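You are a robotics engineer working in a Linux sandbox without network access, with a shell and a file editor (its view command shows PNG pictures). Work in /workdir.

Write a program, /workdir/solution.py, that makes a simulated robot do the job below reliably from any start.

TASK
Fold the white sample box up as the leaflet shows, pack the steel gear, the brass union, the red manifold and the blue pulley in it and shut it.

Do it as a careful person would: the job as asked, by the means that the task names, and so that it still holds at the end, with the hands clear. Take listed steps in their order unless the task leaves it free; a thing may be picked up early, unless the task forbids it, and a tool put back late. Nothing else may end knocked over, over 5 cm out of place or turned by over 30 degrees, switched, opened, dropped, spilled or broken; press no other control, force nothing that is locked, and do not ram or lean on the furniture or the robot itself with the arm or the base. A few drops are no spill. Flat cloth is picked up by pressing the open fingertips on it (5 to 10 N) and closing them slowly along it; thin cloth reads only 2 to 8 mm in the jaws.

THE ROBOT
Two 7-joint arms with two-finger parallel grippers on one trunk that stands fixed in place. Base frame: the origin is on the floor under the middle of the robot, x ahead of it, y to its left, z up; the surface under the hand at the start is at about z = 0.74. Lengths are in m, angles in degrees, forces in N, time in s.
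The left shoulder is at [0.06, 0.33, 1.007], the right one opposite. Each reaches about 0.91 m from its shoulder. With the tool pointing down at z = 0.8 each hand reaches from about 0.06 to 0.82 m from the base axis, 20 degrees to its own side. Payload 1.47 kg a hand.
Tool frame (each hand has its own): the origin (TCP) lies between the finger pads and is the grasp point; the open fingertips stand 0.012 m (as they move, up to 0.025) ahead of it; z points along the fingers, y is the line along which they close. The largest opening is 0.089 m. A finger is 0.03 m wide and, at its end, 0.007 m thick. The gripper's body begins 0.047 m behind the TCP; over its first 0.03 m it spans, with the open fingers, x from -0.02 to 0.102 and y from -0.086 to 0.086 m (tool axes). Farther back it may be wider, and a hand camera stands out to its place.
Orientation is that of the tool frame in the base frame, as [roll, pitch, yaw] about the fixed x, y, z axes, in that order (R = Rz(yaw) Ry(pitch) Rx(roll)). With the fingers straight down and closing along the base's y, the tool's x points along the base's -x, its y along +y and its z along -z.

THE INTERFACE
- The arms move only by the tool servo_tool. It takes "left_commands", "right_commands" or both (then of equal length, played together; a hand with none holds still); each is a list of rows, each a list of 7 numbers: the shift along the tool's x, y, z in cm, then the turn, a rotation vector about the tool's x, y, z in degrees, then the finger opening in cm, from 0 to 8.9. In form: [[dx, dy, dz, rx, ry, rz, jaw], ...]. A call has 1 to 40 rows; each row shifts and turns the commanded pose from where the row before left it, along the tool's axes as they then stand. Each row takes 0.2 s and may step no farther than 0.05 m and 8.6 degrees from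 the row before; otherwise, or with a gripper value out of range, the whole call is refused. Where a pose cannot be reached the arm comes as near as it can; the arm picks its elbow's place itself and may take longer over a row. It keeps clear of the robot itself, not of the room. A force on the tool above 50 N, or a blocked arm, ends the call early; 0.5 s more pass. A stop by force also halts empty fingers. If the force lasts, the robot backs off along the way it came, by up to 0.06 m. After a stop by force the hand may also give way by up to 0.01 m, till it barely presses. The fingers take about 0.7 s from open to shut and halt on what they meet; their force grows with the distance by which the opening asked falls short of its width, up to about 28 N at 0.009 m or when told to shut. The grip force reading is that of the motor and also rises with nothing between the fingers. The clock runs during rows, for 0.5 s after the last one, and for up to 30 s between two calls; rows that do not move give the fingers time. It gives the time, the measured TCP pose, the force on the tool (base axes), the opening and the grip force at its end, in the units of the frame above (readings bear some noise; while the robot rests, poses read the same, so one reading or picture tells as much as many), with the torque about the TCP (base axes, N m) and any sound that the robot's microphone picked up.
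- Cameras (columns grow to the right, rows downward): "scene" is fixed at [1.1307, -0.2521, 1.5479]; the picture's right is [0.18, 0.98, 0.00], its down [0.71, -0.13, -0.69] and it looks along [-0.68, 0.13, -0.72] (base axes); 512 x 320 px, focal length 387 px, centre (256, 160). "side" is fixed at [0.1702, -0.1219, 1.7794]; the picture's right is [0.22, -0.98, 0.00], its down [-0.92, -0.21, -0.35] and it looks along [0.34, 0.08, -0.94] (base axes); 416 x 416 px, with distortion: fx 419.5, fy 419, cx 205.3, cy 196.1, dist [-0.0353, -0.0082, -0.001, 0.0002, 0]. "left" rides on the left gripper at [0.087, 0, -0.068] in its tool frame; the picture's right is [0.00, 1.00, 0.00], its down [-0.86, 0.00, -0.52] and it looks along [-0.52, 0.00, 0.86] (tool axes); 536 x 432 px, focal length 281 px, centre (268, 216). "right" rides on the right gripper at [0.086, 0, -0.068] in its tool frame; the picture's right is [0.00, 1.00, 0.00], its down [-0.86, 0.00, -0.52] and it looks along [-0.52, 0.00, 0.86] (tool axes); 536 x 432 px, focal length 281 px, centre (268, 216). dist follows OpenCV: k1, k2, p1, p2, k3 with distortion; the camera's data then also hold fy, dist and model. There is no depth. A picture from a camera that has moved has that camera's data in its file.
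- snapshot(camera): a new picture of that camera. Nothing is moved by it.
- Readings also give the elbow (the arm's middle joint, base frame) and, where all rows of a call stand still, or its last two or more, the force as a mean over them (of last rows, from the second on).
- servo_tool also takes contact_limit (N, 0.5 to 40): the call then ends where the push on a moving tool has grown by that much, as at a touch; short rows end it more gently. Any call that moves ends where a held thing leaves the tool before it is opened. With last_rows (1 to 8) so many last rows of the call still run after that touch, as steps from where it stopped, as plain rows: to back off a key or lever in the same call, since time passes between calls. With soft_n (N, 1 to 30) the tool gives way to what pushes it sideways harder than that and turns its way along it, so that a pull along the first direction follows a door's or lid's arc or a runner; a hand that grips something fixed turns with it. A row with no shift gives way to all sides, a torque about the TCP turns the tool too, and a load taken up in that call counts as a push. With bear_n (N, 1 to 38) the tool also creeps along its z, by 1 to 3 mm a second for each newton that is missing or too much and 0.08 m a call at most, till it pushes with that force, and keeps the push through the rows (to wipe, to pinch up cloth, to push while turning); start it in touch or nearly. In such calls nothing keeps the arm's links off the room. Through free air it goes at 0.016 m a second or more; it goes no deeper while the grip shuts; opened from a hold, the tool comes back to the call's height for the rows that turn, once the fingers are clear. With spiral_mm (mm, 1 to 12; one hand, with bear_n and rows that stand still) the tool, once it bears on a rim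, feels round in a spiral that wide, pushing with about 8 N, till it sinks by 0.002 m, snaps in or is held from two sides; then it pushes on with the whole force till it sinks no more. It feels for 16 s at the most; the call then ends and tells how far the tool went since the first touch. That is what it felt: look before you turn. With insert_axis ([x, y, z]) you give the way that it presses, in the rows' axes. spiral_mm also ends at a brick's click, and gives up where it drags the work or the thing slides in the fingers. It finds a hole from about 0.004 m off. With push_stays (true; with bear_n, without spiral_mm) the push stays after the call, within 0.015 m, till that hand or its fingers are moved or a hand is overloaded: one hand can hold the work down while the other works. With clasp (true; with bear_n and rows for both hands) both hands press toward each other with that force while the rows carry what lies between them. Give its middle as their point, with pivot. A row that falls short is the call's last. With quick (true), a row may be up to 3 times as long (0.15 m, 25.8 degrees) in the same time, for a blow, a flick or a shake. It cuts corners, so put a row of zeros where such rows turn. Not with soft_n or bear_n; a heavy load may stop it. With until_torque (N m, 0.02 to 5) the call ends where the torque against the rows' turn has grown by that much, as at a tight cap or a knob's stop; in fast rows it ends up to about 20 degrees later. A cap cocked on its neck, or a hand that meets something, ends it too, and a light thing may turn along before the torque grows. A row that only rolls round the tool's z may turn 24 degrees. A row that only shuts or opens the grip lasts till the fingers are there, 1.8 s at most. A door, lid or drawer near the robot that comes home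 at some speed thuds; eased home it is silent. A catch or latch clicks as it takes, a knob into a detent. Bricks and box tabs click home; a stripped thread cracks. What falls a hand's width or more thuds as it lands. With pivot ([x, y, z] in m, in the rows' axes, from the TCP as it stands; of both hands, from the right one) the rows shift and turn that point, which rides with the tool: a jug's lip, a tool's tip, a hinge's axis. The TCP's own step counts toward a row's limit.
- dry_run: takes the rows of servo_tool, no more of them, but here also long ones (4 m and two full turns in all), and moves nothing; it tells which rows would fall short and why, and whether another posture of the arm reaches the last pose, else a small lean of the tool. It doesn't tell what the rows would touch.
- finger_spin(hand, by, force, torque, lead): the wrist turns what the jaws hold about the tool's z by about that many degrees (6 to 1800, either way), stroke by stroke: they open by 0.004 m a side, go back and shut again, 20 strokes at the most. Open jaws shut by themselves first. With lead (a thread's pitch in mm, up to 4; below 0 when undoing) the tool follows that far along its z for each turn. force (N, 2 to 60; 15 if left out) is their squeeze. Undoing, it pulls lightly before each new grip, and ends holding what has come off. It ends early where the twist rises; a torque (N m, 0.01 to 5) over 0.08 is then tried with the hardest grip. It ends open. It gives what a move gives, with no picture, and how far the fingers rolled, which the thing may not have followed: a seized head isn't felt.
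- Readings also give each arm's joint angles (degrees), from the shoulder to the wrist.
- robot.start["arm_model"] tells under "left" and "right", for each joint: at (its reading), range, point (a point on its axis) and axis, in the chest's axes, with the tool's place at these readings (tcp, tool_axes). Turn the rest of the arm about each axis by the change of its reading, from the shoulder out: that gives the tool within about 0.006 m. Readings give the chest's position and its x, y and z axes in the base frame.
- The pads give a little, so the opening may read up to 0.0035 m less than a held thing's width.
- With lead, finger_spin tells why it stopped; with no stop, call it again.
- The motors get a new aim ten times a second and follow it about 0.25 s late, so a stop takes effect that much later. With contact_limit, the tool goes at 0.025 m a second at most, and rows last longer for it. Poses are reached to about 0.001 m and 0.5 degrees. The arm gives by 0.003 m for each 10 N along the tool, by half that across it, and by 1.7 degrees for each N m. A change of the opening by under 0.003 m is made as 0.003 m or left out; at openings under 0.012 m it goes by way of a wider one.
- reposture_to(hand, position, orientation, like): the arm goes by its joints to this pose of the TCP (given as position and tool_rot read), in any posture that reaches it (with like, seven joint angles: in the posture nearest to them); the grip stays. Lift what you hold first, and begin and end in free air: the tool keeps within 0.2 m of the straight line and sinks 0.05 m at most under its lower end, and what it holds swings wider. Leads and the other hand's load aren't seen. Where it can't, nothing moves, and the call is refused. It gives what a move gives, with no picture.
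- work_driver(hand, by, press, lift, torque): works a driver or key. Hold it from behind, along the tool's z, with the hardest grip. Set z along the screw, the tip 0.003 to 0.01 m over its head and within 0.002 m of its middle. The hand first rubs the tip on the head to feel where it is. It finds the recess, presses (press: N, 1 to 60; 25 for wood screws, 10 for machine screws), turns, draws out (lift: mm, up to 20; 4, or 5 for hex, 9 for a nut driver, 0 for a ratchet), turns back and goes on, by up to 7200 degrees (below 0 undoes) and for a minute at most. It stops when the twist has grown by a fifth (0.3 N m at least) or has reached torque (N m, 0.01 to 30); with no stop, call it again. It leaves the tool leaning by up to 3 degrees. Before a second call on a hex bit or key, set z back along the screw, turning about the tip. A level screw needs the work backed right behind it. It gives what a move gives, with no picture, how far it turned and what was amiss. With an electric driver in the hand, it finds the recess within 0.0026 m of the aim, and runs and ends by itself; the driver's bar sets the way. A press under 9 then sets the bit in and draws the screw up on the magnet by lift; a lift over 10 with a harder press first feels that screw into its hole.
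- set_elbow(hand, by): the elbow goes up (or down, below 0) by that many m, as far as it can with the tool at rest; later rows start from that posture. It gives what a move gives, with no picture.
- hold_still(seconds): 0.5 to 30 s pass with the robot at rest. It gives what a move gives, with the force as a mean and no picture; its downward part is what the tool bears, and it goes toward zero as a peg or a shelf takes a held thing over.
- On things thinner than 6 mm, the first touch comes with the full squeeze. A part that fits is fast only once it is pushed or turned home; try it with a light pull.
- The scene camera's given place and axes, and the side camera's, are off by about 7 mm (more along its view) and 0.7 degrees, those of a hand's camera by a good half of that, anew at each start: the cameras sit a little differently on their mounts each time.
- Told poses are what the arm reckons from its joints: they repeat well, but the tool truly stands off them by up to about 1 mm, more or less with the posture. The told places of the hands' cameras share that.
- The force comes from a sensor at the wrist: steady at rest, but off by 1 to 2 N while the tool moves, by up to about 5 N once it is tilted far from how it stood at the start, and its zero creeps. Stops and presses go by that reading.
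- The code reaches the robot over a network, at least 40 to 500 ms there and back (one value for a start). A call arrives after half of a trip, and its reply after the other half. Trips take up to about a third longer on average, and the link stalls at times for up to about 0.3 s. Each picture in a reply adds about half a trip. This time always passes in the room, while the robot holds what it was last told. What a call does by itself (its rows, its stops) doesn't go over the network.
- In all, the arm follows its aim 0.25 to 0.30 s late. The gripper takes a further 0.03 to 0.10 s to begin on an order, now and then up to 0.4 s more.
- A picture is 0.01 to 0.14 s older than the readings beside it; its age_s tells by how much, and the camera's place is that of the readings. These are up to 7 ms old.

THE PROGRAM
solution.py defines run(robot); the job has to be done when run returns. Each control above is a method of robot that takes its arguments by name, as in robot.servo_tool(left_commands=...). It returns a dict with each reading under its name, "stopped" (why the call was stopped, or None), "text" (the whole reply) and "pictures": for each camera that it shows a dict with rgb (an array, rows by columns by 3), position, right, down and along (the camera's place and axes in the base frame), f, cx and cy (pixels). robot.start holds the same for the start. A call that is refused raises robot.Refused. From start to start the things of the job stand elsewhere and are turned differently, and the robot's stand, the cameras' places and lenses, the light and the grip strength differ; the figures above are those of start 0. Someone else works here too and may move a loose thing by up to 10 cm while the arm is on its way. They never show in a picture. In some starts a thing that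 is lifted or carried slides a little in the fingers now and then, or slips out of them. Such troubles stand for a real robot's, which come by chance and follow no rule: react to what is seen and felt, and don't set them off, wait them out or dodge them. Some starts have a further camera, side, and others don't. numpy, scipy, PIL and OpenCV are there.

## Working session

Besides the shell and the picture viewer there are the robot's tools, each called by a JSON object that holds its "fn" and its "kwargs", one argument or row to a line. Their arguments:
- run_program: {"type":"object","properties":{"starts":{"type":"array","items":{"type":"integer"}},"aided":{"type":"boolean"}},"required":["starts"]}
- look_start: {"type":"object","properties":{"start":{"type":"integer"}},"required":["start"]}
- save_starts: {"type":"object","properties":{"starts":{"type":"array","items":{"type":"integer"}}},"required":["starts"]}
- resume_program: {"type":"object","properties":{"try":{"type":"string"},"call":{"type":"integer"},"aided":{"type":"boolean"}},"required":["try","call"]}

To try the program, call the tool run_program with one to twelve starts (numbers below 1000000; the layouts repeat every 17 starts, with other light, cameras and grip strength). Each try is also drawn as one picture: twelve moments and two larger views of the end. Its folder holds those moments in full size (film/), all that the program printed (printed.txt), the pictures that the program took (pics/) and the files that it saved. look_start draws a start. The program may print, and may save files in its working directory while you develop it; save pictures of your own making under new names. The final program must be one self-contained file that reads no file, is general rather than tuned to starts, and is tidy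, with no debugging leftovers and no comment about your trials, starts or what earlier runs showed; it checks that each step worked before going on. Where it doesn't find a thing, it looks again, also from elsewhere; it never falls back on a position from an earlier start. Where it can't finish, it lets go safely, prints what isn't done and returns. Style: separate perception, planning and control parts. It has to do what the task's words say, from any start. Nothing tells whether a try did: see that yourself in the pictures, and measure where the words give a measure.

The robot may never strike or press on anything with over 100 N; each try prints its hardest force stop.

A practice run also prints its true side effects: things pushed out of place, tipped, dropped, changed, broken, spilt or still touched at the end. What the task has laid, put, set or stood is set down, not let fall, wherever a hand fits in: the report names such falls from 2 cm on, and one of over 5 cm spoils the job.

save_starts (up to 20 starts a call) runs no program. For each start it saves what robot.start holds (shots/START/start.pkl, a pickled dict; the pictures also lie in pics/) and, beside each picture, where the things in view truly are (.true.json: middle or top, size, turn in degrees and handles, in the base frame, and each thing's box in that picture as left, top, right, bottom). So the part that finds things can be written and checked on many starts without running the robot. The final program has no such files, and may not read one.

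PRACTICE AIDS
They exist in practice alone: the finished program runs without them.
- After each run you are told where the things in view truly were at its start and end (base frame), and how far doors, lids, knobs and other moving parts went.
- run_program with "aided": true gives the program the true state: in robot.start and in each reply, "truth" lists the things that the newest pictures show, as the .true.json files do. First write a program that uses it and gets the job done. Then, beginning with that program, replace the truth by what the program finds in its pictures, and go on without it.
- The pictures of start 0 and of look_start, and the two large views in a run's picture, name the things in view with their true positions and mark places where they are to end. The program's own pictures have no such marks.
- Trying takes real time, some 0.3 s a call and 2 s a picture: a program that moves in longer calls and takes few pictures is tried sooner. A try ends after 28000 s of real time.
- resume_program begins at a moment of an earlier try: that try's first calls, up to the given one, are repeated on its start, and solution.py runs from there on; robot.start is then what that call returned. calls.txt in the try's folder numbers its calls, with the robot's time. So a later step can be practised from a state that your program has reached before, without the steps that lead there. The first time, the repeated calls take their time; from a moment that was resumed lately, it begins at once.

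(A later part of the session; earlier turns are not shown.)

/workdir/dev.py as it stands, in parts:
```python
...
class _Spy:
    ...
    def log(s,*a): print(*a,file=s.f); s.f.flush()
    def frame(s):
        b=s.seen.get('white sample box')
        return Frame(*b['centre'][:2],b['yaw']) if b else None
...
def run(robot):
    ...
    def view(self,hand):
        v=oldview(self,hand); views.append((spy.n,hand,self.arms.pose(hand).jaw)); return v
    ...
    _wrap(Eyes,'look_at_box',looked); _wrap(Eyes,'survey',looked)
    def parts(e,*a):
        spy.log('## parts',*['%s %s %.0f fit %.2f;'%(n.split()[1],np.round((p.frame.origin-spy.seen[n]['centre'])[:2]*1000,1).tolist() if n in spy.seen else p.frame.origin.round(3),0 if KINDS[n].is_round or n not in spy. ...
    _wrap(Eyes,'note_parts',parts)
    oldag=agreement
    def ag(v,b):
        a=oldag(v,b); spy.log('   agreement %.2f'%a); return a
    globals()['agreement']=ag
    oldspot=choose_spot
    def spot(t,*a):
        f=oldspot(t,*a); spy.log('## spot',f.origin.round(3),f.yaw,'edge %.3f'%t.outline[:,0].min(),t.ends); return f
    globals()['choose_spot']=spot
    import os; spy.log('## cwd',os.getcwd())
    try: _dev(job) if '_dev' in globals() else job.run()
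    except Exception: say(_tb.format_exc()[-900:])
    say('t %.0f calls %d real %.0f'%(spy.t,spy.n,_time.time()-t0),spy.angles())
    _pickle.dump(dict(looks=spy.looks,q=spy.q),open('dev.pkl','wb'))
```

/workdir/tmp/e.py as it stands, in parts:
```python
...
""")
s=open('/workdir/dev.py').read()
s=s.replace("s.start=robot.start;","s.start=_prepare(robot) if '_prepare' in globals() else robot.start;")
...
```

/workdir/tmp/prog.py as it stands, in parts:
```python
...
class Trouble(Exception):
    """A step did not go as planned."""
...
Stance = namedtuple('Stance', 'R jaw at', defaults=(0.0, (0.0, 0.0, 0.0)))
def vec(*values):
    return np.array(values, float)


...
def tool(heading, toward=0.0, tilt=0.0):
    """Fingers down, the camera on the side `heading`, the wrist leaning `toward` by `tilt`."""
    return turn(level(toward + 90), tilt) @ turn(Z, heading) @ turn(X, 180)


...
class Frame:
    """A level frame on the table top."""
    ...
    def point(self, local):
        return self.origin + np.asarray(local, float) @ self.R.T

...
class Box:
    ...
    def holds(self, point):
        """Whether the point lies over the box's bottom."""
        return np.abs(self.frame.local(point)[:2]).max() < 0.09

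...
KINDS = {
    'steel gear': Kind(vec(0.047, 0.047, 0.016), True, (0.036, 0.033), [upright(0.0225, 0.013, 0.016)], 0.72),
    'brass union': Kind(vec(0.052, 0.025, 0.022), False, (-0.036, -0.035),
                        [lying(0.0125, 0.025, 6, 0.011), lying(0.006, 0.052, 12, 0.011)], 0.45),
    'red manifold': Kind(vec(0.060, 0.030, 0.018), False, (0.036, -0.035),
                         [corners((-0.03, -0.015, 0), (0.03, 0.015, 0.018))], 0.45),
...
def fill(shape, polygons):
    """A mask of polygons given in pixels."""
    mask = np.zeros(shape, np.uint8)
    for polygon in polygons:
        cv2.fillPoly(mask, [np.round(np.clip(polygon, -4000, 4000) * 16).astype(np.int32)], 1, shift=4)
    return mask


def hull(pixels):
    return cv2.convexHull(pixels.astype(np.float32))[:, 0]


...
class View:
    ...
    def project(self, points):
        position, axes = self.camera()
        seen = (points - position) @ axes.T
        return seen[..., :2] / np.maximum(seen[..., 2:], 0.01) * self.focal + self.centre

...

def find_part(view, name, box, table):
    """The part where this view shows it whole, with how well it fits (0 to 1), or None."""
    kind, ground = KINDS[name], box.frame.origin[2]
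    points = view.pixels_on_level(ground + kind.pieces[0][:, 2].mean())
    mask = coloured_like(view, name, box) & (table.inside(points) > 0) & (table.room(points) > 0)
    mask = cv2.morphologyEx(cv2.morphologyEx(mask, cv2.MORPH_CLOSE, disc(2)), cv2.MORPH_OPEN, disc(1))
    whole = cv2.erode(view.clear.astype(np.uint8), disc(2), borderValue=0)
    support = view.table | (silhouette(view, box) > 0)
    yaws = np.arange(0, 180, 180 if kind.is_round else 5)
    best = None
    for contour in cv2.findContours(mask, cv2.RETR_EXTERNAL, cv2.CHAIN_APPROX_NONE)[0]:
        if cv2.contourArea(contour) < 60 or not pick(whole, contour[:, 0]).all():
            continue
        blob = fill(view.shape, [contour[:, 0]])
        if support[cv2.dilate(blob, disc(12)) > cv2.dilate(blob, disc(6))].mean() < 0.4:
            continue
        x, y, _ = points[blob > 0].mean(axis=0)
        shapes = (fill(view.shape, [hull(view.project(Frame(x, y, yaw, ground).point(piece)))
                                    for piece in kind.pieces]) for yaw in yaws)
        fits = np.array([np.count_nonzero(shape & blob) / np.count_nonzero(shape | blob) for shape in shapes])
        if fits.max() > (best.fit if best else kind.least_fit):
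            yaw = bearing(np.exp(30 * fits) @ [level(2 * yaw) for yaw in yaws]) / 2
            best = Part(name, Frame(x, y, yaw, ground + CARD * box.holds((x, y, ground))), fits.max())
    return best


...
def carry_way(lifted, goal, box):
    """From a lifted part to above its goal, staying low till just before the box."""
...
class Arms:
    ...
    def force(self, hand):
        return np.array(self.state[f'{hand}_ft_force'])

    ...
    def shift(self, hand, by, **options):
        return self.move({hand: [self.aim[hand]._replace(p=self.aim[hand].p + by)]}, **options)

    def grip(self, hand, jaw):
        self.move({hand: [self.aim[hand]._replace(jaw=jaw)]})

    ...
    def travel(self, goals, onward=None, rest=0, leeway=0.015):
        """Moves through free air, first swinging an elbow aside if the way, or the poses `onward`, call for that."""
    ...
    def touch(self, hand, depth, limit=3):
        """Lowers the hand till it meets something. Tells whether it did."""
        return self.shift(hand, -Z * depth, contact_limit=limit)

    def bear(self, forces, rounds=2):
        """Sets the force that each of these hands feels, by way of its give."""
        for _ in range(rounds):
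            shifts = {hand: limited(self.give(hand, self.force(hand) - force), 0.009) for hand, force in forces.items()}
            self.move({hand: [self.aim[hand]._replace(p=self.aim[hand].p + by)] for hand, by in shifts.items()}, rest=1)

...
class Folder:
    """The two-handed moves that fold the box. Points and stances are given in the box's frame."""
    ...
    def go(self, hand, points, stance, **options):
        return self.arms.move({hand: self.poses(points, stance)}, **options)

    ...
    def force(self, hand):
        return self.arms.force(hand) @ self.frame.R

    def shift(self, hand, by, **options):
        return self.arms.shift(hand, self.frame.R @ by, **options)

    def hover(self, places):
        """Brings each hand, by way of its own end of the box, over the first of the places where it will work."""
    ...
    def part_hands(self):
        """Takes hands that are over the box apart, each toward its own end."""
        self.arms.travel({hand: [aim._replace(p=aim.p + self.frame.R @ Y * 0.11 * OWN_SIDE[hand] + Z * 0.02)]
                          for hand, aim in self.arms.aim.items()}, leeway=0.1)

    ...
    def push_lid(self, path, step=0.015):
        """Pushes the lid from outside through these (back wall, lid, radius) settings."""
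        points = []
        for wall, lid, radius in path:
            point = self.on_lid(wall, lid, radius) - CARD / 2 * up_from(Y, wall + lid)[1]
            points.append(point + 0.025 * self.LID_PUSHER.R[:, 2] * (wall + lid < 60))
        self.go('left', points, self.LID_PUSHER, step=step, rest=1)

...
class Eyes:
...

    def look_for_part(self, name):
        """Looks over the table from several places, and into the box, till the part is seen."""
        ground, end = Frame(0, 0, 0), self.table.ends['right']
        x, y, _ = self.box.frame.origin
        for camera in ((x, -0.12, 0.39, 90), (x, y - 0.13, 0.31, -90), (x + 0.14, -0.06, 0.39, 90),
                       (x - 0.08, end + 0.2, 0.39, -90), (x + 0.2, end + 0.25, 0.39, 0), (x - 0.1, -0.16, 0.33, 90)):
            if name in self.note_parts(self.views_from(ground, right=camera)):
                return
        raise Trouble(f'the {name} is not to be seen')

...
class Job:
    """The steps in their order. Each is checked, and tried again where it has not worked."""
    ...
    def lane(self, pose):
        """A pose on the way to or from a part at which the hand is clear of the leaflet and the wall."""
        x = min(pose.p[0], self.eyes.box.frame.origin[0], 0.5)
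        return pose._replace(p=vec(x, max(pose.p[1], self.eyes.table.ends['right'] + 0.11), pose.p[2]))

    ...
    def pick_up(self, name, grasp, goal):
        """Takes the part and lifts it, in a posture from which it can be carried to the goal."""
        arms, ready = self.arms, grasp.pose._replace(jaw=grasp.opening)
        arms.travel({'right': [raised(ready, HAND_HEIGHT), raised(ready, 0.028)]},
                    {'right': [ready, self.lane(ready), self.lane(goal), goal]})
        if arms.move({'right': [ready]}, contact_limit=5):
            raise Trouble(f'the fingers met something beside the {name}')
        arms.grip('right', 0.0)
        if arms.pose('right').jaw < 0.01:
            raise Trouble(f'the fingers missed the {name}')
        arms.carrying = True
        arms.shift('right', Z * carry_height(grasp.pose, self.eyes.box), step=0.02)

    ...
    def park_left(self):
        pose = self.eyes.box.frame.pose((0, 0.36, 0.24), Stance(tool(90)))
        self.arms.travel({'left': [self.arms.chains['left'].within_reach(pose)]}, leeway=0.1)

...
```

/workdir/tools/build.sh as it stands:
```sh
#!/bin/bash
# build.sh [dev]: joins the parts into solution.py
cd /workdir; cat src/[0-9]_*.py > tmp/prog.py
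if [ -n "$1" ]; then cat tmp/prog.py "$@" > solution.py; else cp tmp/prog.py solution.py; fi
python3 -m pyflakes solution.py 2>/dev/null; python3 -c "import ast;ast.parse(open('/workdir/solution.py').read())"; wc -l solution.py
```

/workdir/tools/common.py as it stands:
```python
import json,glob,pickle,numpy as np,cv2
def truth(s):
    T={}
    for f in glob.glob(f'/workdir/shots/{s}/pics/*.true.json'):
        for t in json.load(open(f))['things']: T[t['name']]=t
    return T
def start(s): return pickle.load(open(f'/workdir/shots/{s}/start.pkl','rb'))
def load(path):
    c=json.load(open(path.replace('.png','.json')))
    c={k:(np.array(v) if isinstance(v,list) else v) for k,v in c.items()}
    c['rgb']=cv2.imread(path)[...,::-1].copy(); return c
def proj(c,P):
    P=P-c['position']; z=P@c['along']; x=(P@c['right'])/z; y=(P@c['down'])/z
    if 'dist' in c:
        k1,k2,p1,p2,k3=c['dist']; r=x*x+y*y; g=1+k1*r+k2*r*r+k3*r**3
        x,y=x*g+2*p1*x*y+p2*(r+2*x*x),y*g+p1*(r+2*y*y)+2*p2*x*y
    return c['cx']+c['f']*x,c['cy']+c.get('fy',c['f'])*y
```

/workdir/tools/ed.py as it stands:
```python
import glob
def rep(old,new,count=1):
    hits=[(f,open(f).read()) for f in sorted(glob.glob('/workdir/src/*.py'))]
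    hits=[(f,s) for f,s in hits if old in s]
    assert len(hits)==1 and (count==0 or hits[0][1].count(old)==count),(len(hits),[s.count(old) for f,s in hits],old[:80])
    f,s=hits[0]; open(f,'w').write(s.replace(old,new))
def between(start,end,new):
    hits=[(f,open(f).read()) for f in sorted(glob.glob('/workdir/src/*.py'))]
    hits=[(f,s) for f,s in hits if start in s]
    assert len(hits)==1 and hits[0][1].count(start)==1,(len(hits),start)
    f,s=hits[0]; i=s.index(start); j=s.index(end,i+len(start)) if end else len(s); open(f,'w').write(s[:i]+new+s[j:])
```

View /workdir/runs/046_start18/film.png

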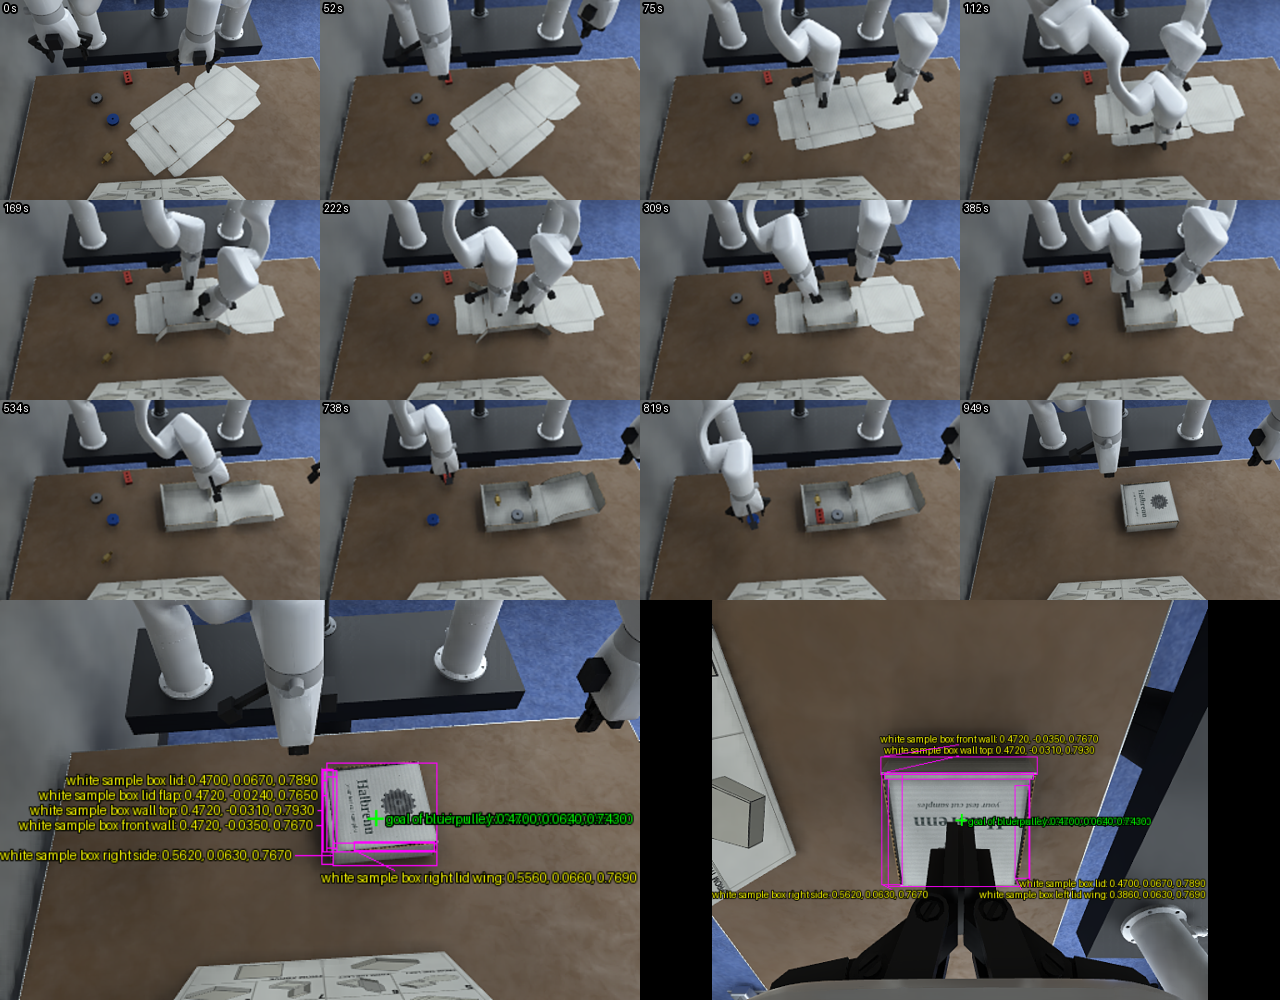

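```bash
cd /workdir; sed -n 1,12p runs/046_start20/log.txt | cut -c1-170; sed -n 30,46p runs/046_start20/log.txt | cut -c1-170; echo; sed -n 412,426p runs/046_start22/log.txt | cut -c1-150;  echo; sed -n 394,406p runs/046_start24/log.txt | cut -c1-150; cat > tmp/q7.py <<'EOF'
from dv import *
for r in ('046_start20','046_start14','046_start27'):
    d=pickle.load(open(f'/workdir/runs/{r}/dev.pkl','rb'))
    st=pickle.load(open(f"/workdir/shots/{r.split('start')[1]}/start.pkl",'rb')); print(r,st['right_position'],st['right_joint angles'],st['right_elbow'])
    for n,w,s,k in d['q'][:7]: print(n,w,s['right'][0],s['right'][1],s['right'][3],k.get('hand'))
EOF
tools/py tmp/q7.py
```

```text
## cwd /workdir/runs/046_start20
1 1 swing_elbow<travel  |l [-126.0 46.3 283.0] F[-0.2 -0.1 -0.1] w89 o0 s28 | 591 85 28.0  
2 3 swing_elbow<travel  |l [-126.0 46.3 283.0] F[-0.1 -0.0 0.3] w89 o0 s28 | 591 85 28.0  
3 5 swing_elbow<travel  |l [-126.1 46.3 283.0] F[-0.5 -0.2 0.0] w89 o0 s28 | 591 85 28.0  
4 6 swing_elbow<travel  |r [-258.1 -237.3 228.2] F[0.1 -0.0 0.3] w89 o-37 s10 | 591 85 28.0  
5 7 swing_elbow<travel  |r [-258.2 -237.4 227.8] F[-0.1 0.0 0.0] w89 o-18 s7 | 591 85 28.0  
6 8 swing_elbow<travel  |r [-257.9 -237.2 228.5] F[-0.1 -0.0 -0.1] w89 o-1 s4 | 591 85 28.0  
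7 14 travel<views_from  |l [-36.6 151.0 282.0] F[0.2 -0.7 0.2] w0 o0 s70 |r [-190.2 -206.7 297.3] F[0.2 -0.2 -0.1] w0 o-0 s80 | 591 85 28.0  
8 15 swing_elbow<<genexpr>  |l [-37.1 151.4 283.4] F[-0.5 -0.4 0.0] w0 o0 s70 | 591 85 28.0  
9 16 swing_elbow<<genexpr>  |l [-37.4 151.2 282.8] F[-0.1 -0.2 0.3] w0 o0 s70 | 591 85 28.0  
10 22 travel<views_from  |l [51.5 256.2 295.1] F[0.2 -0.5 0.5] w0 o0 s22 |r [-190.3 -206.8 297.3] F[-0.0 -0.4 0.0] w0 o-0 s80 | 591 85 28.0  
11 23 swing_elbow<<genexpr>  |l [51.4 256.1 296.1] F[-0.5 -0.1 0.4] w0 o0 s24 | 591 85 28.0  
26 62 travel<park_left  |l [0.8 359.3 240.9] F[-0.1 -0.5 0.9] w0 o0 s50 | 591 85 28.0  
## spot [0.505 0.    0.74 ] 0 edge 0.404 {'right': np.float32(-0.468), 'left': np.float32(0.75200003)}
27 67 travel<go_over  |r [-22.7 -275.6 91.6] F[0.3 0.1 0.2] w51 o44 s73 | 591 85 28.0  
28 snap right
## parts gear [1.0, -0.2] 0 fit 0.90; union [1.9, -0.3] -0 fit 0.79; manifold [0.9, 0.5] 1 fit 0.93; pulley [-0.4, -0.5] 0 fit 0.95;
29 68 swing_elbow<travel  |r [-23.2 -275.7 91.9] F[0.2 -0.2 0.1] w51 o62 s74 | 591 85 28.0  
   MOVED brass union [0.7, -0.169, 0.751] [0.707, -0.207, 0.751] -33.0 -33.0
30 70 travel<pick_up  |r [-21.6 -276.6 34.9] F[0.1 0.0 0.3] w51 o65 s69 | 591 85 28.0  
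31 72 pick_up<carry  |r [-21.4 -276.7 6.9] F[0.3 -0.1 -0.3] w51 o67 s67 | 591 85 28.0  
32 73 grip<pick_up  |r [-21.5 -276.5 5.0] F[0.3 -0.1 -0.1] w0 o67 s67 | 591 85 28.0  
## brass union: the fingers missed the brass union
33 74 grip<carry  |r [-21.5 -276.5 4.4] F[0.3 -0.1 -0.2] w10 o67 s67 | 591 85 28.0  
34 76 withdraw<withdraw  |r [-21.8 -276.7 129.3] F[0.4 0.3 -0.1] w10 o62 s70 | 591 85 28.0  
35 82 travel<views_from  |r [-136.9 -257.8 297.4] F[0.3 0.2 -0.1] w0 o23 s88 | 591 85 28.0  
36 snap right
## parts gear [0.6, -0.4] 0 fit 0.89; manifold [0.4, -0.1] -0 fit 0.95; pulley [-0.6, -0.3] 0 fit 0.94; union [-0.1, 0.5] -1 fit 0.84;
37 89 travel<go_over  |r [-109.3 -272.6 92.3] F[0.3 0.1 0.0] w56 o27 s81 | 591 85 28.0  

362 787 set_down<carry  |r [-35.4 -34.5 32.0] F[-0.1 0.8 -0.6] w25 o105 s61 | 472 43 0.0 NS=89 NFE=90 NBE=84 FW=90 BW=18 WT=81 IW=98 fS=89 NW~96 fFE=9
363 790 touch<set_down  |r [-35.0 -34.0 7.0] F[0.1 1.1 0.3] w25 o112 s61 | 472 43 0.0 NS=89 NFE=90 NBE=84 FW=90 BW=18 WT=81 IW=98 fS=89 NW~96 fFE=90 L
364 791 grip<set_down  |r [-35.1 -34.1 7.6] F[-0.1 0.9 0.3] w35 o112 s61 | 472 43 0.0 NS=89 NFE=90 NBE=84 FW=90 BW=18 WT=81 IW=98 fS=89 NW~96 fFE=90 L
365 792 set_down<carry  |r [-35.1 -34.8 93.3] F[-0.3 0.8 0.3] w35 o89 s63 | 472 43 0.0 NS=89 NFE=90 NBE=84 FW=90 BW~18 WT=81 IW=98 fS=89 NW~96 fFE=90 
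366 797 travel<go_over  |r [121.7 -345.2 91.4] F[-0.1 0.9 0.2] w56 o9 s70 | 472 43 0.0 NS~89 NFE=90 NBE~84 FW=90 BW=18 WT=81 IW=98 fS~89 NW=96 fFE=90 
367 snap right
## parts gear [-0.9, -0.9] 0 fit 0.91; union [0.3, -1.1] 0 fit 0.82; manifold [0.3, -0.6] -1 fit 0.94; pulley [-0.2, -1.0] 0 fit 0.94;
   MOVED red manifold [0.594, -0.3, 0.749] [0.55, -0.263, 0.749] 147.0 149.0
368 799 travel<pick_up  |r [122.1 -343.3 34.3] F[-0.2 1.0 -0.2] w56 o12 s68 | 472 43 0.0 NS~89 NFE=90 NBE~84 FW=90 BW~18 WT=81 IW=98 fS=89 NW=96 fFE=9
369 801 pick_up<carry  |r [122.6 -343.7 6.9] F[-0.2 1.2 0.4] w56 o13 s68 | 472 43 0.0 NS~89 NFE=90 NBE~84 FW=90 BW~18 WT=81 IW=98 fS=89 NW=96 fFE=90 L
370 802 grip<pick_up  |r [122.4 -343.8 4.3] F[0.0 1.1 0.3] w0 o13 s68 | 472 43 0.0 NS~89 NFE=90 NBE~84 FW=90 BW~18 WT=81 IW=98 fS=89 NW=96 fFE=90 L=-1
## red manifold: the fingers missed the red manifold
371 804 grip<carry  |r [122.4 -343.8 3.7] F[0.0 1.2 0.3] w10 o13 s68 | 472 43 0.0 NS~89 NFE=90 NBE~84 FW=90 BW~18 WT=81 IW=98 fS=89 NW=96 fFE=90 L=-1 
372 806 withdraw<withdraw  |r [122.1 -343.5 130.4] F[-0.1 1.2 0.1] w10 o7 s73 | 472 43 0.0 NS~89 NFE=90 NBE~84 FW=90 BW=18 WT=81 IW=98 fS~89 NW=96 fFE
373 812 travel<views_from  |r [1.3 -249.0 297.7] F[-0.1 1.1 0.2] w0 o-3 s70 | 472 43 0.0 NS~89 NFE=90 NBE~84 FW=90 BW=18 WT=81 IW=98 fS~89 NW=96 fFE=9

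   agreement 0.89
## look 510 -4 1.4 err 0.7 -0.9 -0.6 FW 90/90 WT 90/81 IW 90/98 BW 19/~17 L -4/-1 F 55/58 fS 90/89 fW 96/96 fBE 83/~83 fFE 90/90 NS 90/~89 NW 95/96 NB
345 661 travel<park_left  |l [4.7 358.8 239.4] F[0.8 -0.2 0.8] w0 o0 s63 | 509 -3 2.0 NBE~82 NS~89 NW=96 BW~17 L=-1 NFE=90 fBE~83 F=58 fW=96 FW=90 WT=
346 666 travel<go_over  |r [215.6 -268.1 93.3] F[-0.2 0.1 -0.2] w73 o82 s66 | 509 -3 2.0 NBE~82 NS~89 NW=96 BW~17 L=-1 NFE~90 fBE~83 F=58 fW=96 FW=90 
347 snap right
## parts gear [0.4, 0.4] 0 fit 0.88; union [-0.9, -0.4] 0 fit 0.78; manifold [-0.0, -0.6] 1 fit 0.93; pulley [-0.4, -0.6] 0 fit 0.94;
   MOVED steel gear [0.734, -0.262, 0.748] [0.769, -0.302, 0.748] -72.0 -81.0
348 668 travel<pick_up  |r [216.7 -265.8 38.3] F[-0.1 0.5 -0.5] w73 o83 s65 | 509 -3 2.0 NBE~82 NS~89 NW=96 BW~17 L=-1 NFE~90 fBE~83 F=58 fW=96 FW=90 
349 670 pick_up<carry  |r [216.3 -266.1 9.5] F[-0.3 -0.1 -0.1] w73 o84 s62 | 509 -3 2.0 NBE~82 NS~89 NW=96 BW~17 L=-1 NFE~90 fBE~83 F=58 fW=96 FW=90 W
350 671 grip<pick_up  |r [216.4 -266.0 3.2] F[-0.2 0.1 -0.3] w0 o84 s63 | 509 -3 2.0 NBE~82 NS~89 NW=96 BW~17 L=-1 NFE~90 fBE~83 F=58 fW=96 FW=90 WT=8
## steel gear: the fingers missed the steel gear
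351 672 grip<carry  |r [216.4 -266.0 2.6] F[-0.3 0.1 -0.2] w10 o84 s63 | 509 -3 2.0 NBE~82 NS~89 NW=96 BW~17 L=-1 NFE~90 fBE~83 F=58 fW=96 FW=90 WT=81
352 674 withdraw<withdraw  |r [216.2 -266.3 130.0] F[-0.3 0.1 -0.5] w10 o81 s62 | 509 -3 2.0 NBE~82 NS~89 NW=96 BW~17 L=-1 NFE~90 fBE~83 F=58 fW=96 FW
046_start20 [0.4744, -0.2456, 0.9801] [46.7, -11.1, -33.0, 124.8, -6.7, 64.8, -162.9] [0.0712, -0.359, 1.303]
1 swing_elbow [0.4744, -0.2455, 0.9801] [-180.0, 0.0, -180.0] [46.7, -11.1, -33.0, 124.8, -6.7, 64.8, -162.9] left
2 swing_elbow [0.4744, -0.2455, 0.9801] [-180.0, 0.0, -180.0] [46.7, -11.1, -33.0, 124.8, -6.7, 64.8, -162.9] left
3 swing_elbow [0.4744, -0.2456, 0.9801] [-180.0, 0.0, -180.0] [46.6, -11.2, -33.0, 124.8, -6.7, 64.8, -162.9] left
4 swing_elbow [0.4745, -0.2457, 0.9804] [-180.0, 0.0, -180.0] [37.2, -10.2, -24.2, 124.8, -4.6, 64.7, -164.6] right
5 swing_elbow [0.4745, -0.2458, 0.98] [-180.0, -0.1, -180.0] [12.2, -9.2, -0.7, 124.8, -0.1, 64.5, -168.4] right
6 swing_elbow [0.4746, -0.2455, 0.9807] [-180.0, 0.0, -180.0] [-8.9, -9.9, 19.3, 124.7, 3.6, 64.7, -171.4] right
7 travel [0.5201, -0.1867, 1.0617] [-179.9, 0.2, 90.2] [-4.3, 0.6, 21.8, 100.7, -0.4, 78.9, -72.6] None
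046_start14 [0.476, -0.2566, 0.9874] [35.9, -10.7, -24.2, 124.0, -4.8, 65.8, -166.0] [0.067, -0.352, 1.3039]
1 swing_elbow [0.4761, -0.2565, 0.9874] [-180.0, 0.0, -180.0] [35.9, -10.7, -24.2, 124.0, -4.8, 65.8, -166.0] left
2 swing_elbow [0.476, -0.2566, 0.9874] [-180.0, 0.0, 179.9] [35.9, -10.7, -24.2, 124.0, -4.8, 65.8, -166.0] left
3 swing_elbow [0.476, -0.2566, 0.9873] [-180.0, 0.0, 179.9] [35.9, -10.7, -24.2, 124.0, -4.8, 65.8, -166.0] left
4 swing_elbow [0.476, -0.2568, 0.9873] [-180.0, 0.0, 179.9] [28.3, -10.2, -17.2, 124.0, -3.3, 65.7, -167.2] right
5 swing_elbow [0.476, -0.2565, 0.9873] [-180.0, 0.0, 179.9] [1.7, -9.8, 7.8, 124.0, 1.5, 65.7, -171.1] right
6 travel [0.52, -0.1868, 1.0619] [-179.9, 0.2, 90.3] [5.9, 0.6, 11.5, 100.6, -0.2, 79.0, -72.8] None
7 travel [0.52, -0.1868, 1.0619] [-179.9, 0.2, 90.3] [5.9, 0.6, 11.5, 100.6, -0.2, 79.0, -72.8] None
046_start27 [0.4308, -0.26, 1.0321] [21.1, -19.9, -8.9, 125.9, -3.2, 73.9, -166.4] [0.0149, -0.356, 1.3]
1 swing_elbow [0.4308, -0.26, 1.0321] [180.0, 0.0, -180.0] [21.1, -19.9, -8.9, 125.9, -3.2, 73.9, -166.4] left
2 swing_elbow [0.4308, -0.2599, 1.0321] [180.0, 0.0, -180.0] [21.1, -19.9, -8.9, 125.9, -3.2, 73.9, -166.4] left
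3 swing_elbow [0.4307, -0.2601, 1.0321] [180.0, 0.0, 179.9] [21.1, -19.9, -9.0, 125.9, -3.2, 73.9, -166.4] left
4 swing_elbow [0.4307, -0.26, 1.032] [180.0, 0.0, 179.9] [11.6, -19.7, -0.8, 126.0, -0.3, 73.7, -169.0] right
5 travel [0.5203, -0.1867, 1.062] [180.0, 0.0, 90.1] [14.4, 0.5, 2.9, 100.8, -0.1, 78.7, -72.7] None
6 travel [0.5203, -0.1867, 1.0621] [180.0, 0.0, 90.1] [14.4, 0.5, 2.9, 100.8, -0.1, 78.7, -72.7] None
7 swing_elbow [0.5202, -0.1867, 1.0621] [179.9, 0.0, 90.1] [14.4, 0.5, 2.9, 100.8, -0.1, 78.7, -72.7] left
```

```bash
cd /workdir; cat dev_resume.py; echo ------; cat tmp/r.py; echo ------; cat dev_fault.py; cat > tmp/e9.py <<'EOF'
from ed import *
rep('''def find_part(view, name, box, table):''','''def part_silhouette(view, name, frame):
    return fill(view.shape, [hull(view.project(frame.point(piece))) for piece in KINDS[name].pieces])


def bare_share(view, part):
    """How much of the part's expected place shows the bare table."""
    expected = part_silhouette(view, part.name, part.frame)
    return np.count_nonzero(expected & view.table) / max(np.count_nonzero(expected), 1)


def find_part(view, name, box, table):''')
rep('''        shapes = (fill(view.shape, [hull(view.project(Frame(x, y, yaw, ground).point(piece)))
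                                    for piece in kind.pieces]) for yaw in yaws)
''','''        shapes = (part_silhouette(view, name, Frame(x, y, yaw, ground)) for yaw in yaws)
''')
rep('''                    {'right': [ready, self.lane(ready), self.lane(goal), goal]})
''','''                    {'right': [ready, self.lane(ready), self.lane(goal), goal]}, rest=2)
        if not self.eyes.part_is_still_there(name):
            raise Trouble(f'the {name} is no longer under the hand')
''')
rep('''    def look_for_part(self, name):''','''    def part_is_still_there(self, name):
        return bare_share(self.view('right'), self.parts[name]) < 0.4

    def look_for_part(self, name):''')
EOF
tools/py tmp/e9.py; python3 - <<'EOF'
s=open('/workdir/dev.py').read()
s=s.replace("    oldspot=choose_spot\n","""    oldbs=bare_share
    def bs(v,p):
        a=oldbs(v,p); spy.log('   bare %.2f'%a,p.name); return a
    globals()['bare_share']=bs
    oldspot=choose_spot
""")
open('/workdir/dev.py','w').write(s)
EOF
```

```text
def _prepare(robot):
    st=_pickle.load(open('/workdir/shots/%s/start.pkl'%_RUN.split('start')[1],'rb')); return {**st,**robot.start}
def _restore(job,k):
    """Eyes as they were after look k of the run."""
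    import glob,json
    d=_pickle.load(open(f'/workdir/runs/{_RUN}/dev.pkl','rb')); e=job.eyes; L0,L=d['looks'][0],d['looks'][k]
    for h,(m,c) in L['lens'].items(): e.lenses[h].mount=m; e.lenses[h].table_colour=c
    pics=sorted((p for p in glob.glob(f'/workdir/runs/{_RUN}/pics/*.png') if '/000_' not in p),key=lambda p:int(p.split('/')[-1].split('_')[0])); V=[]
    for (n,h,jaw),p in zip(L0['views'],pics):
        c=json.load(open(p[:-4]+'.json')); c['rgb']=cv2.imread(p)[...,::-1].copy(); V.append(View(c,e.lenses[h],jaw))
    e.table=Table(V,Box(Frame(*L0['frame']))); e.box=Box(Frame(*L['frame']),L['angles']); job.spot=e.box.frame
    job.arms.bounds={h:abs(v)+0.005 for h,v in e.table.ends.items()}
    for n in KINDS:
        t=L['truth'].get(n)
        if t: e.parts[n]=Part(n,Frame(*t['centre'][:2],t['yaw']),0.5)
    if e.box.is_locked(): job.arms.clicks=2
    job.robot.seen={**L['truth'],**job.robot.seen}
------
_RUN='043_start5'
def _dev(job):
    _restore(job,7); print(job.eyes.box.angles)
    job.eyes.box.angles['near side']=94   # see the catch first
    for step in (job.fold_ears,job.lock_front,job.crease_lid): step()
------


def _dev(job):
    b=job.robot.seen.get('white sample box'); x,y=b['centre'][:2] if b else (0,0)
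    if abs(x-.447)+abs(y)<0.004:   # layout 0: the first tuck is left unfinished
        old=Folder.tuck_front; n=[]
        def tuck(self):
            if n: return old(self)
            n.append(1)
            for angle, radius in ((20, 0.036), (35, 0.04), (45, 0.045), (57, 0.046), (62, 0.051)):
                self.arms.move({'right': [self.astride(angle, radius, -0.0985)]}, step=0.004, rest=1)
            self.go('right', [vec(0, -0.0985 + 0.01, 0.008)], Stance(tool(0), 0.02), step=0.002,rest=2)
            self.go('right', [vec(0, -0.0932, 0.008)], Stance(tool(0), 0.04), rest=2); self.shift('right', Z * 0.08)
            raise Trouble('injected')
        Folder.tuck_front=tuck
    job.run()
```

```bash
cd /workdir; cat > dev_fault.py <<'EOF'


def _dev(job):
    b=job.robot.seen.get('white sample box'); x,y=b['centre'][:2] if b else (0,0); n=[]
    at=lambda a,c:abs(x-a)+abs(y-c)<0.004
    arms=job.arms
    def drop(which,offset,outside=False):
        old_carry,old_set=Job.carry,Job.set_down; cur=[]
        def carry(self,name,to_box): cur[:]=[name,to_box]; return old_carry(self,name,to_box)
        def set_down(self,pose):
            if n or cur!=[which,True] or not self.eyes.box.holds(pose.p): return old_set(self,pose)
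            n.append(1); print('INJECT',which,offset)
            pose=pose._replace(p=pose.p+self.eyes.box.frame.R@vec(*offset,0),jaw=0.0)
            if outside: return old_set(self,pose)
            way=carry_way(arms.aim['right'],pose,self.eyes.box)
            arms.travel({'right':[self.lane(arms.aim['right']),self.lane(way[0])]+way})
            arms.grip('right',arms.pose('right').jaw+0.01)
            raise Trouble('injected slip')
        Job.carry,Job.set_down=carry,set_down
    def shove(step,by):
        old=getattr(job,step)
        def new():
            print('INJECT shove before',step)
            f=Folder(arms,job.eyes.box,job.eyes.table); f.DRAG={'right':(vec(0,0,0),Stance(tool(-90),0.06))}
            if step=='pack': job.park_left()
            f.hover({'right':[f.DRAG['right']]}); f.go('right',[Z*0.014],f.DRAG['right'][1]); arms.touch('right',0.022); arms.bear({'right':12*Z})
            arms.shift('right',vec(*by,0),step=0.009); arms.shift('right',Z*0.12); f.part_hands(); old()
        setattr(job,step,new)
    if at(.447,0):
        old=Folder.shut_lid
        def shut_lid(self):
            if n: return old(self)
            n.append(1); print('INJECT no tucker')
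            self.go('right',[vec(0,-0.2,0.12)],self.TUCKER)
            self.push_lid([(90,lid,0.13) for lid in (40,48,56,62,66,70,73,76,79)],step=0.01)
            for lid in (82,84,86,87,88,89,90,91):
                self.push_lid([(90,lid,0.13)],step=0.004)
                if self.force('left')[2]>10: break
            self.shift('left',Z*0.015,rest=1); self.shift('left',vec(0,0.05,0.1))
        Folder.shut_lid=shut_lid
    if at(.628,-.023): drop('steel gear',(-0.03,-0.04))
    if at(.469,.109): drop('blue pulley',(-0.025,0.025))
    if at(.441,.005): drop('red manifold',(0,-0.14),True)
    if at(.48,-.027): drop('steel gear',(-0.09,-0.09))
    if at(.602,.074): shove('fold_ears',(-0.02,0.05))
    if at(.518,.129): shove('pack',(0.02,0.05))
    if at(.499,.113): drop('red manifold',(-0.05,0.03))
    job.run()
EOF
tools/build.sh dev.py dev_fault.py
```

```text
2083 solution.py
```

{"fn": "run_program", "kwargs": {
  "starts": [17,19,25,26,33,29,30,31,7,11],
  "aided": true
}}

```text
start 17: the program ran to its end; ended at 977 s after 516 calls; force stops 3, the hardest at 59 N; side effects: none; picture: runs/047_start17/film.png
truly, at the start (base frame, m): white sample box middle [0.447, 0.0, 0.741], turned -10.0 degrees; steel gear middle [0.616, -0.354, 0.748], turned -10.0 degrees; white sample box inside top [0.447, 0.002, 0.743], turned -10.0 degrees; brass union middle [0.467, -0.336, 0.751], turned -12.0 degrees; red manifold middle [0.684, -0.426, 0.749], turned 4.0 degrees; blue pulley middle [0.608, -0.245, 0.749], turned -15.0 degrees; white sample box left side middle [0.331, 0.02, 0.741], turned to 0.0 degrees (shut 90.0, open 0.0); white sample box left back ear middle [0.352, 0.14, 0.741], turned to 0.0 degrees (shut 90.0, open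 0.0); white sample box back wall middle [0.467, 0.121, 0.741], turned to -0.0 degrees (shut 90.0, open 0.0); white sample box inner wall middle [0.416, -0.177, 0.741], turned to -0.0 degrees (shut 90.0, open 0.0); white sample box left front ear middle [0.311, -0.1, 0.741], turned to -0.0 degrees (shut 90.0, open 0.0); white sample box front wall middle [0.426, -0.12, 0.741], turned to -0.0 degrees (shut 90.0, open 0.0); white sample box right side middle [0.562, -0.02, 0.741], turned to 0.0 degrees (shut 90.0, open 0.0); white sample box wall top middle [0.421, -0.149, 0.741], turned to -0.0 degrees (shut 90.0, open 0.0); white sample box right back ear middle [0.583, 0.1, 0.741], turned to 0.0 degrees (shut 90.0, open 0.0); white sample box left lid wing middle [0.382, 0.258, 0.741], turned to 0.0 degrees (shut 90.0, open 0.0)
truly, at the end (base frame, m): white sample box middle [0.467, -0.427, 0.741], turned -2.0 degrees; steel gear middle [0.505, -0.374, 0.751], turned -13.0 degrees; white sample box inside top [0.467, -0.425, 0.743], turned -2.0 degrees; brass union middle [0.428, -0.428, 0.754], turned -2.0 degrees; red manifold middle [0.502, -0.439, 0.752], turned -1.0 degrees; blue pulley middle [0.43, -0.373, 0.752], turned -32.0 degrees; white sample box lid flap middle [0.469, -0.357, 0.971], turned to 47.9 degrees (shut 90.0, open 0.0); white sample box wall top middle [0.463, -0.52, 0.793], turned to 81.5 degrees (shut 90.0, open 0.0); white sample box right lid wing middle [0.555, -0.342, 0.87], turned to 94.6 degrees (shut 90.0, open 0.0); white sample box lid middle [0.471, -0.319, 0.871], turned to 50.8 degrees (shut 90.0, open 0.0); white sample box left lid wing middle [0.385, -0.336, 0.87], turned to 95.0 degrees (shut 90.0, open 0.0); white sample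 box inner wall middle [0.463, -0.516, 0.768], turned to 97.6 degrees (shut 90.0, open 0.0); white sample box front wall middle [0.463, -0.523, 0.767], turned to 89.5 degrees (shut 90.0, open 0.0); white sample box right front ear middle [0.526, -0.522, 0.767], turned to 89.6 degrees (shut 90.0, open 0.0); white sample box left front ear middle [0.401, -0.518, 0.767], turned to 89.6 degrees (shut 90.0, open 0.0); white sample box right side middle [0.559, -0.43, 0.767], turned to 89.1 degrees (shut 90.0, open 0.0)
truly, parts that move: white sample box left side turns from 90 (shut) to 0 (open) degrees: 0 at the start, 0 to 157.9 on the way, 89.1 at the end; white sample box left back ear turns from 90 (shut) to 0 (open) degrees: 0 at the start, -69 to 160 on the way, 86.6 at the end; white sample box back wall turns from 90 (shut) to 0 (open) degrees: -0 at the start, -0 to 90.5 on the way, 54.3 at the end; white sample box inner wall turns from 90 (shut) to 0 (open) degrees: -0 at the start, -0 to 109.2 on the way, 97.6 at the end; white sample box left front ear turns from 90 (shut) to 0 (open) degrees: -0 at the start, -69 to 162.9 on the way, 89.6 at the end; white sample box front wall turns from 90 (shut) to 0 (open) degrees: -0 at the start, -0 to 90.5 on the way, 89.5 at the end; white sample box right side turns from 90 (shut) to 0 (open) degrees: 0 at the start, 0 to 158.9 on the way, 89.1 at the end; white sample box wall top turns from 90 (shut) to 0 (open) degrees: -0 at the start, -0 to 97.9 on the way, 81.5 at the end
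INJECT no tucker
on the way to look: stopped in row 5 (right hand): the force on the tool passed its limit at 55 N (the readings are from after the stop); the commanded pose is now the measured one
shutting the lid: stopped in row 3 (right hand): the force on the tool passed its limit at 50 N (the readings are from after the stop); the commanded pose is now the measured one
on the way to look: stopped in row 4 (right hand): the force on the tool passed its limit at 59 N (the readings are from after the stop); the commanded pose is now the measured one
Stopped: shutting the lid did not work. Not done: shutting the lid.
t 976 calls 516 real 1354 NS~89 NBE~87 BW~54 IW=98 NFE=90 FW=90 fS=89 WT=82 fBE~87 NW=95 F=48 L=51 fFE=90 fW=95

start 19: the program ran to its end; ended at 1071 s after 524 calls; force stops 0; side effects: sample gear was dropped, not set down; steel gear was let fall 5 cm into its place; picture: runs/047_start19/film.png
truly, at the start (base frame, m): white sample box middle [0.628, -0.023, 0.741], turned 11.0 degrees; steel gear middle [0.832, -0.216, 0.748], turned 59.0 degrees; white sample box inside top [0.628, -0.021, 0.743], turned 11.0 degrees; brass union middle [0.507, -0.219, 0.751], turned -157.0 degrees; red manifold middle [0.563, -0.315, 0.749], turned -76.0 degrees; blue pulley middle [0.715, -0.303, 0.749], turned -44.0 degrees; white sample box left back ear middle [0.491, 0.075, 0.741], turned to 0.0 degrees (shut 90.0, open 0.0); white sample box left side middle [0.513, -0.045, 0.741], turned to 0.0 degrees (shut 90.0, open 0.0); white sample box left front ear middle [0.536, -0.165, 0.741], turned to -0.0 degrees (shut 90.0, open 0.0); white sample box left lid wing middle [0.478, 0.196, 0.741], turned to 0.0 degrees (shut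 90.0, open 0.0); white sample box back wall middle [0.606, 0.097, 0.741], turned to -0.0 degrees (shut 90.0, open 0.0); white sample box inner wall middle [0.661, -0.2, 0.741], turned to 0.0 degrees (shut 90.0, open 0.0); white sample box wall top middle [0.656, -0.172, 0.741], turned to -0.0 degrees (shut 90.0, open 0.0); white sample box front wall middle [0.651, -0.143, 0.741], turned to -0.0 degrees (shut 90.0, open 0.0); white sample box lid middle [0.584, 0.212, 0.741], turned to 0.0 degrees (shut 90.0, open 0.0)
truly, at the end (base frame, m): white sample box middle [0.505, -0.01, 0.741], turned 0.0 degrees; steel gear middle [0.538, 0.023, 0.751], turned 28.0 degrees; white sample box inside top [0.505, -0.009, 0.743], turned 0.0 degrees; brass union middle [0.468, -0.046, 0.754], turned -180.0 degrees; red manifold middle [0.536, -0.046, 0.752], turned 0.0 degrees; blue pulley middle [0.469, 0.023, 0.752], turned -43.0 degrees; white sample box wall top middle [0.506, -0.104, 0.793], turned to 81.9 degrees (shut 90.0, open 0.0); white sample box front wall middle [0.506, -0.107, 0.767], turned to 89.5 degrees (shut 90.0, open 0.0); white sample box inner wall middle [0.505, -0.1, 0.768], turned to 98.0 degrees (shut 90.0, open 0.0); white sample box lid flap middle [0.505, -0.097, 0.765], turned to 87.2 degrees (shut 90.0, open 0.0); white sample box left front ear middle [0.443, -0.104, 0.767], turned to 89.6 degrees (shut 90.0, open 0.0); white sample box right front ear middle [0.568, -0.103, 0.767], turned to 89.6 degrees (shut 90.0, open 0.0); white sample box lid middle [0.505, -0.005, 0.789], turned to 92.1 degrees (shut 90.0, open 0.0); white sample box left lid wing middle [0.42, -0.008, 0.769], turned to 95.7 degrees (shut 90.0, open 0.0); white sample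 box right lid wing middle [0.59, -0.008, 0.769], turned to 95.0 degrees (shut 90.0, open 0.0); white sample box left side middle [0.413, -0.011, 0.767], turned to 89.4 degrees (shut 90.0, open 0.0)
truly, parts that move: white sample box left back ear turns from 90 (shut) to 0 (open) degrees: 0 at the start, -65.5 to 160.2 on the way, 89.6 at the end; white sample box left side turns from 90 (shut) to 0 (open) degrees: 0 at the start, 0 to 156.8 on the way, 89.4 at the end; white sample box left front ear turns from 90 (shut) to 0 (open) degrees: -0 at the start, -65.6 to 168.6 on the way, 89.6 at the end; white sample box left lid wing turns from 90 (shut) to 0 (open) degrees: 0 at the start, 0 to 160.2 on the way, 95.7 at the end; white sample box back wall turns from 90 (shut) to 0 (open) degrees: -0 at the start, -0.1 to 90.5 on the way, 90 at the end; white sample box inner wall turns from 90 (shut) to 0 (open) degrees: 0 at the start, 0 to 107.6 on the way, 98 at the end; white sample box wall top turns from 90 (shut) to 0 (open) degrees: -0 at the start, -0 to 97.8 on the way, 81.9 at the end; white sample box front wall turns from 90 (shut) to 0 (open) degrees: -0 at the start, -0 to 90.5 on the way, 89.5 at the end
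folding the far side: the pad slid off the edge of the far side
folding the far wing: the pad slid off the edge of the far wing
INJECT steel gear (-0.03, -0.04)
steel gear: injected slip
The box is folded, packed and shut.
t 1070 calls 524 real 1262 NBE~90 NS=89 NFE=90 NW=96 BW~90 IW=98 WT=82 FW=90 L=92 F=87 fW=95 fFE=90 fS~89 fBE~90

start 25: the program ran to its end; ended at 981 s after 493 calls; force stops 0; side effects: sample pulley was dropped, not set down; blue pulley was let fall 7 cm into its place; picture: runs/047_start25/film.png
truly, at the start (base frame, m): white sample box middle [0.469, 0.109, 0.741], turned -6.0 degrees; steel gear middle [0.403, -0.376, 0.748], turned -107.0 degrees; white sample box inside top [0.469, 0.11, 0.743], turned -6.0 degrees; brass union middle [0.388, -0.163, 0.751], turned -96.0 degrees; red manifold middle [0.565, -0.138, 0.749], turned 96.0 degrees; blue pulley middle [0.338, -0.272, 0.749], turned -23.0 degrees; white sample box right side middle [0.586, 0.097, 0.741], turned to 0.0 degrees (shut 90.0, open 0.0); white sample box front wall middle [0.457, -0.013, 0.741], turned to -0.0 degrees (shut 90.0, open 0.0); white sample box wall top middle [0.454, -0.042, 0.741], turned to -0.0 degrees (shut 90.0, open 0.0); white sample box right front ear middle [0.573, -0.025, 0.741], turned to -0.0 degrees (shut 90.0, open 0.0); white sample box left side middle [0.352, 0.12, 0.741], turned to 0.0 degrees (shut 90.0, open 0.0); white sample box back wall middle [0.481, 0.23, 0.741], turned to -0.0 degrees (shut 90.0, open 0.0); white sample box inner wall middle [0.451, -0.07, 0.741], turned to 0.0 degrees (shut 90.0, open 0.0); white sample box right back ear middle [0.598, 0.218, 0.741], turned to 0.0 degrees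 (shut 90.0, open 0.0); white sample box left front ear middle [0.34, -0.001, 0.741], turned to -0.0 degrees (shut 90.0, open 0.0); leaflet middle [0.759, 0.2, 0.873], turned -105.0 degrees
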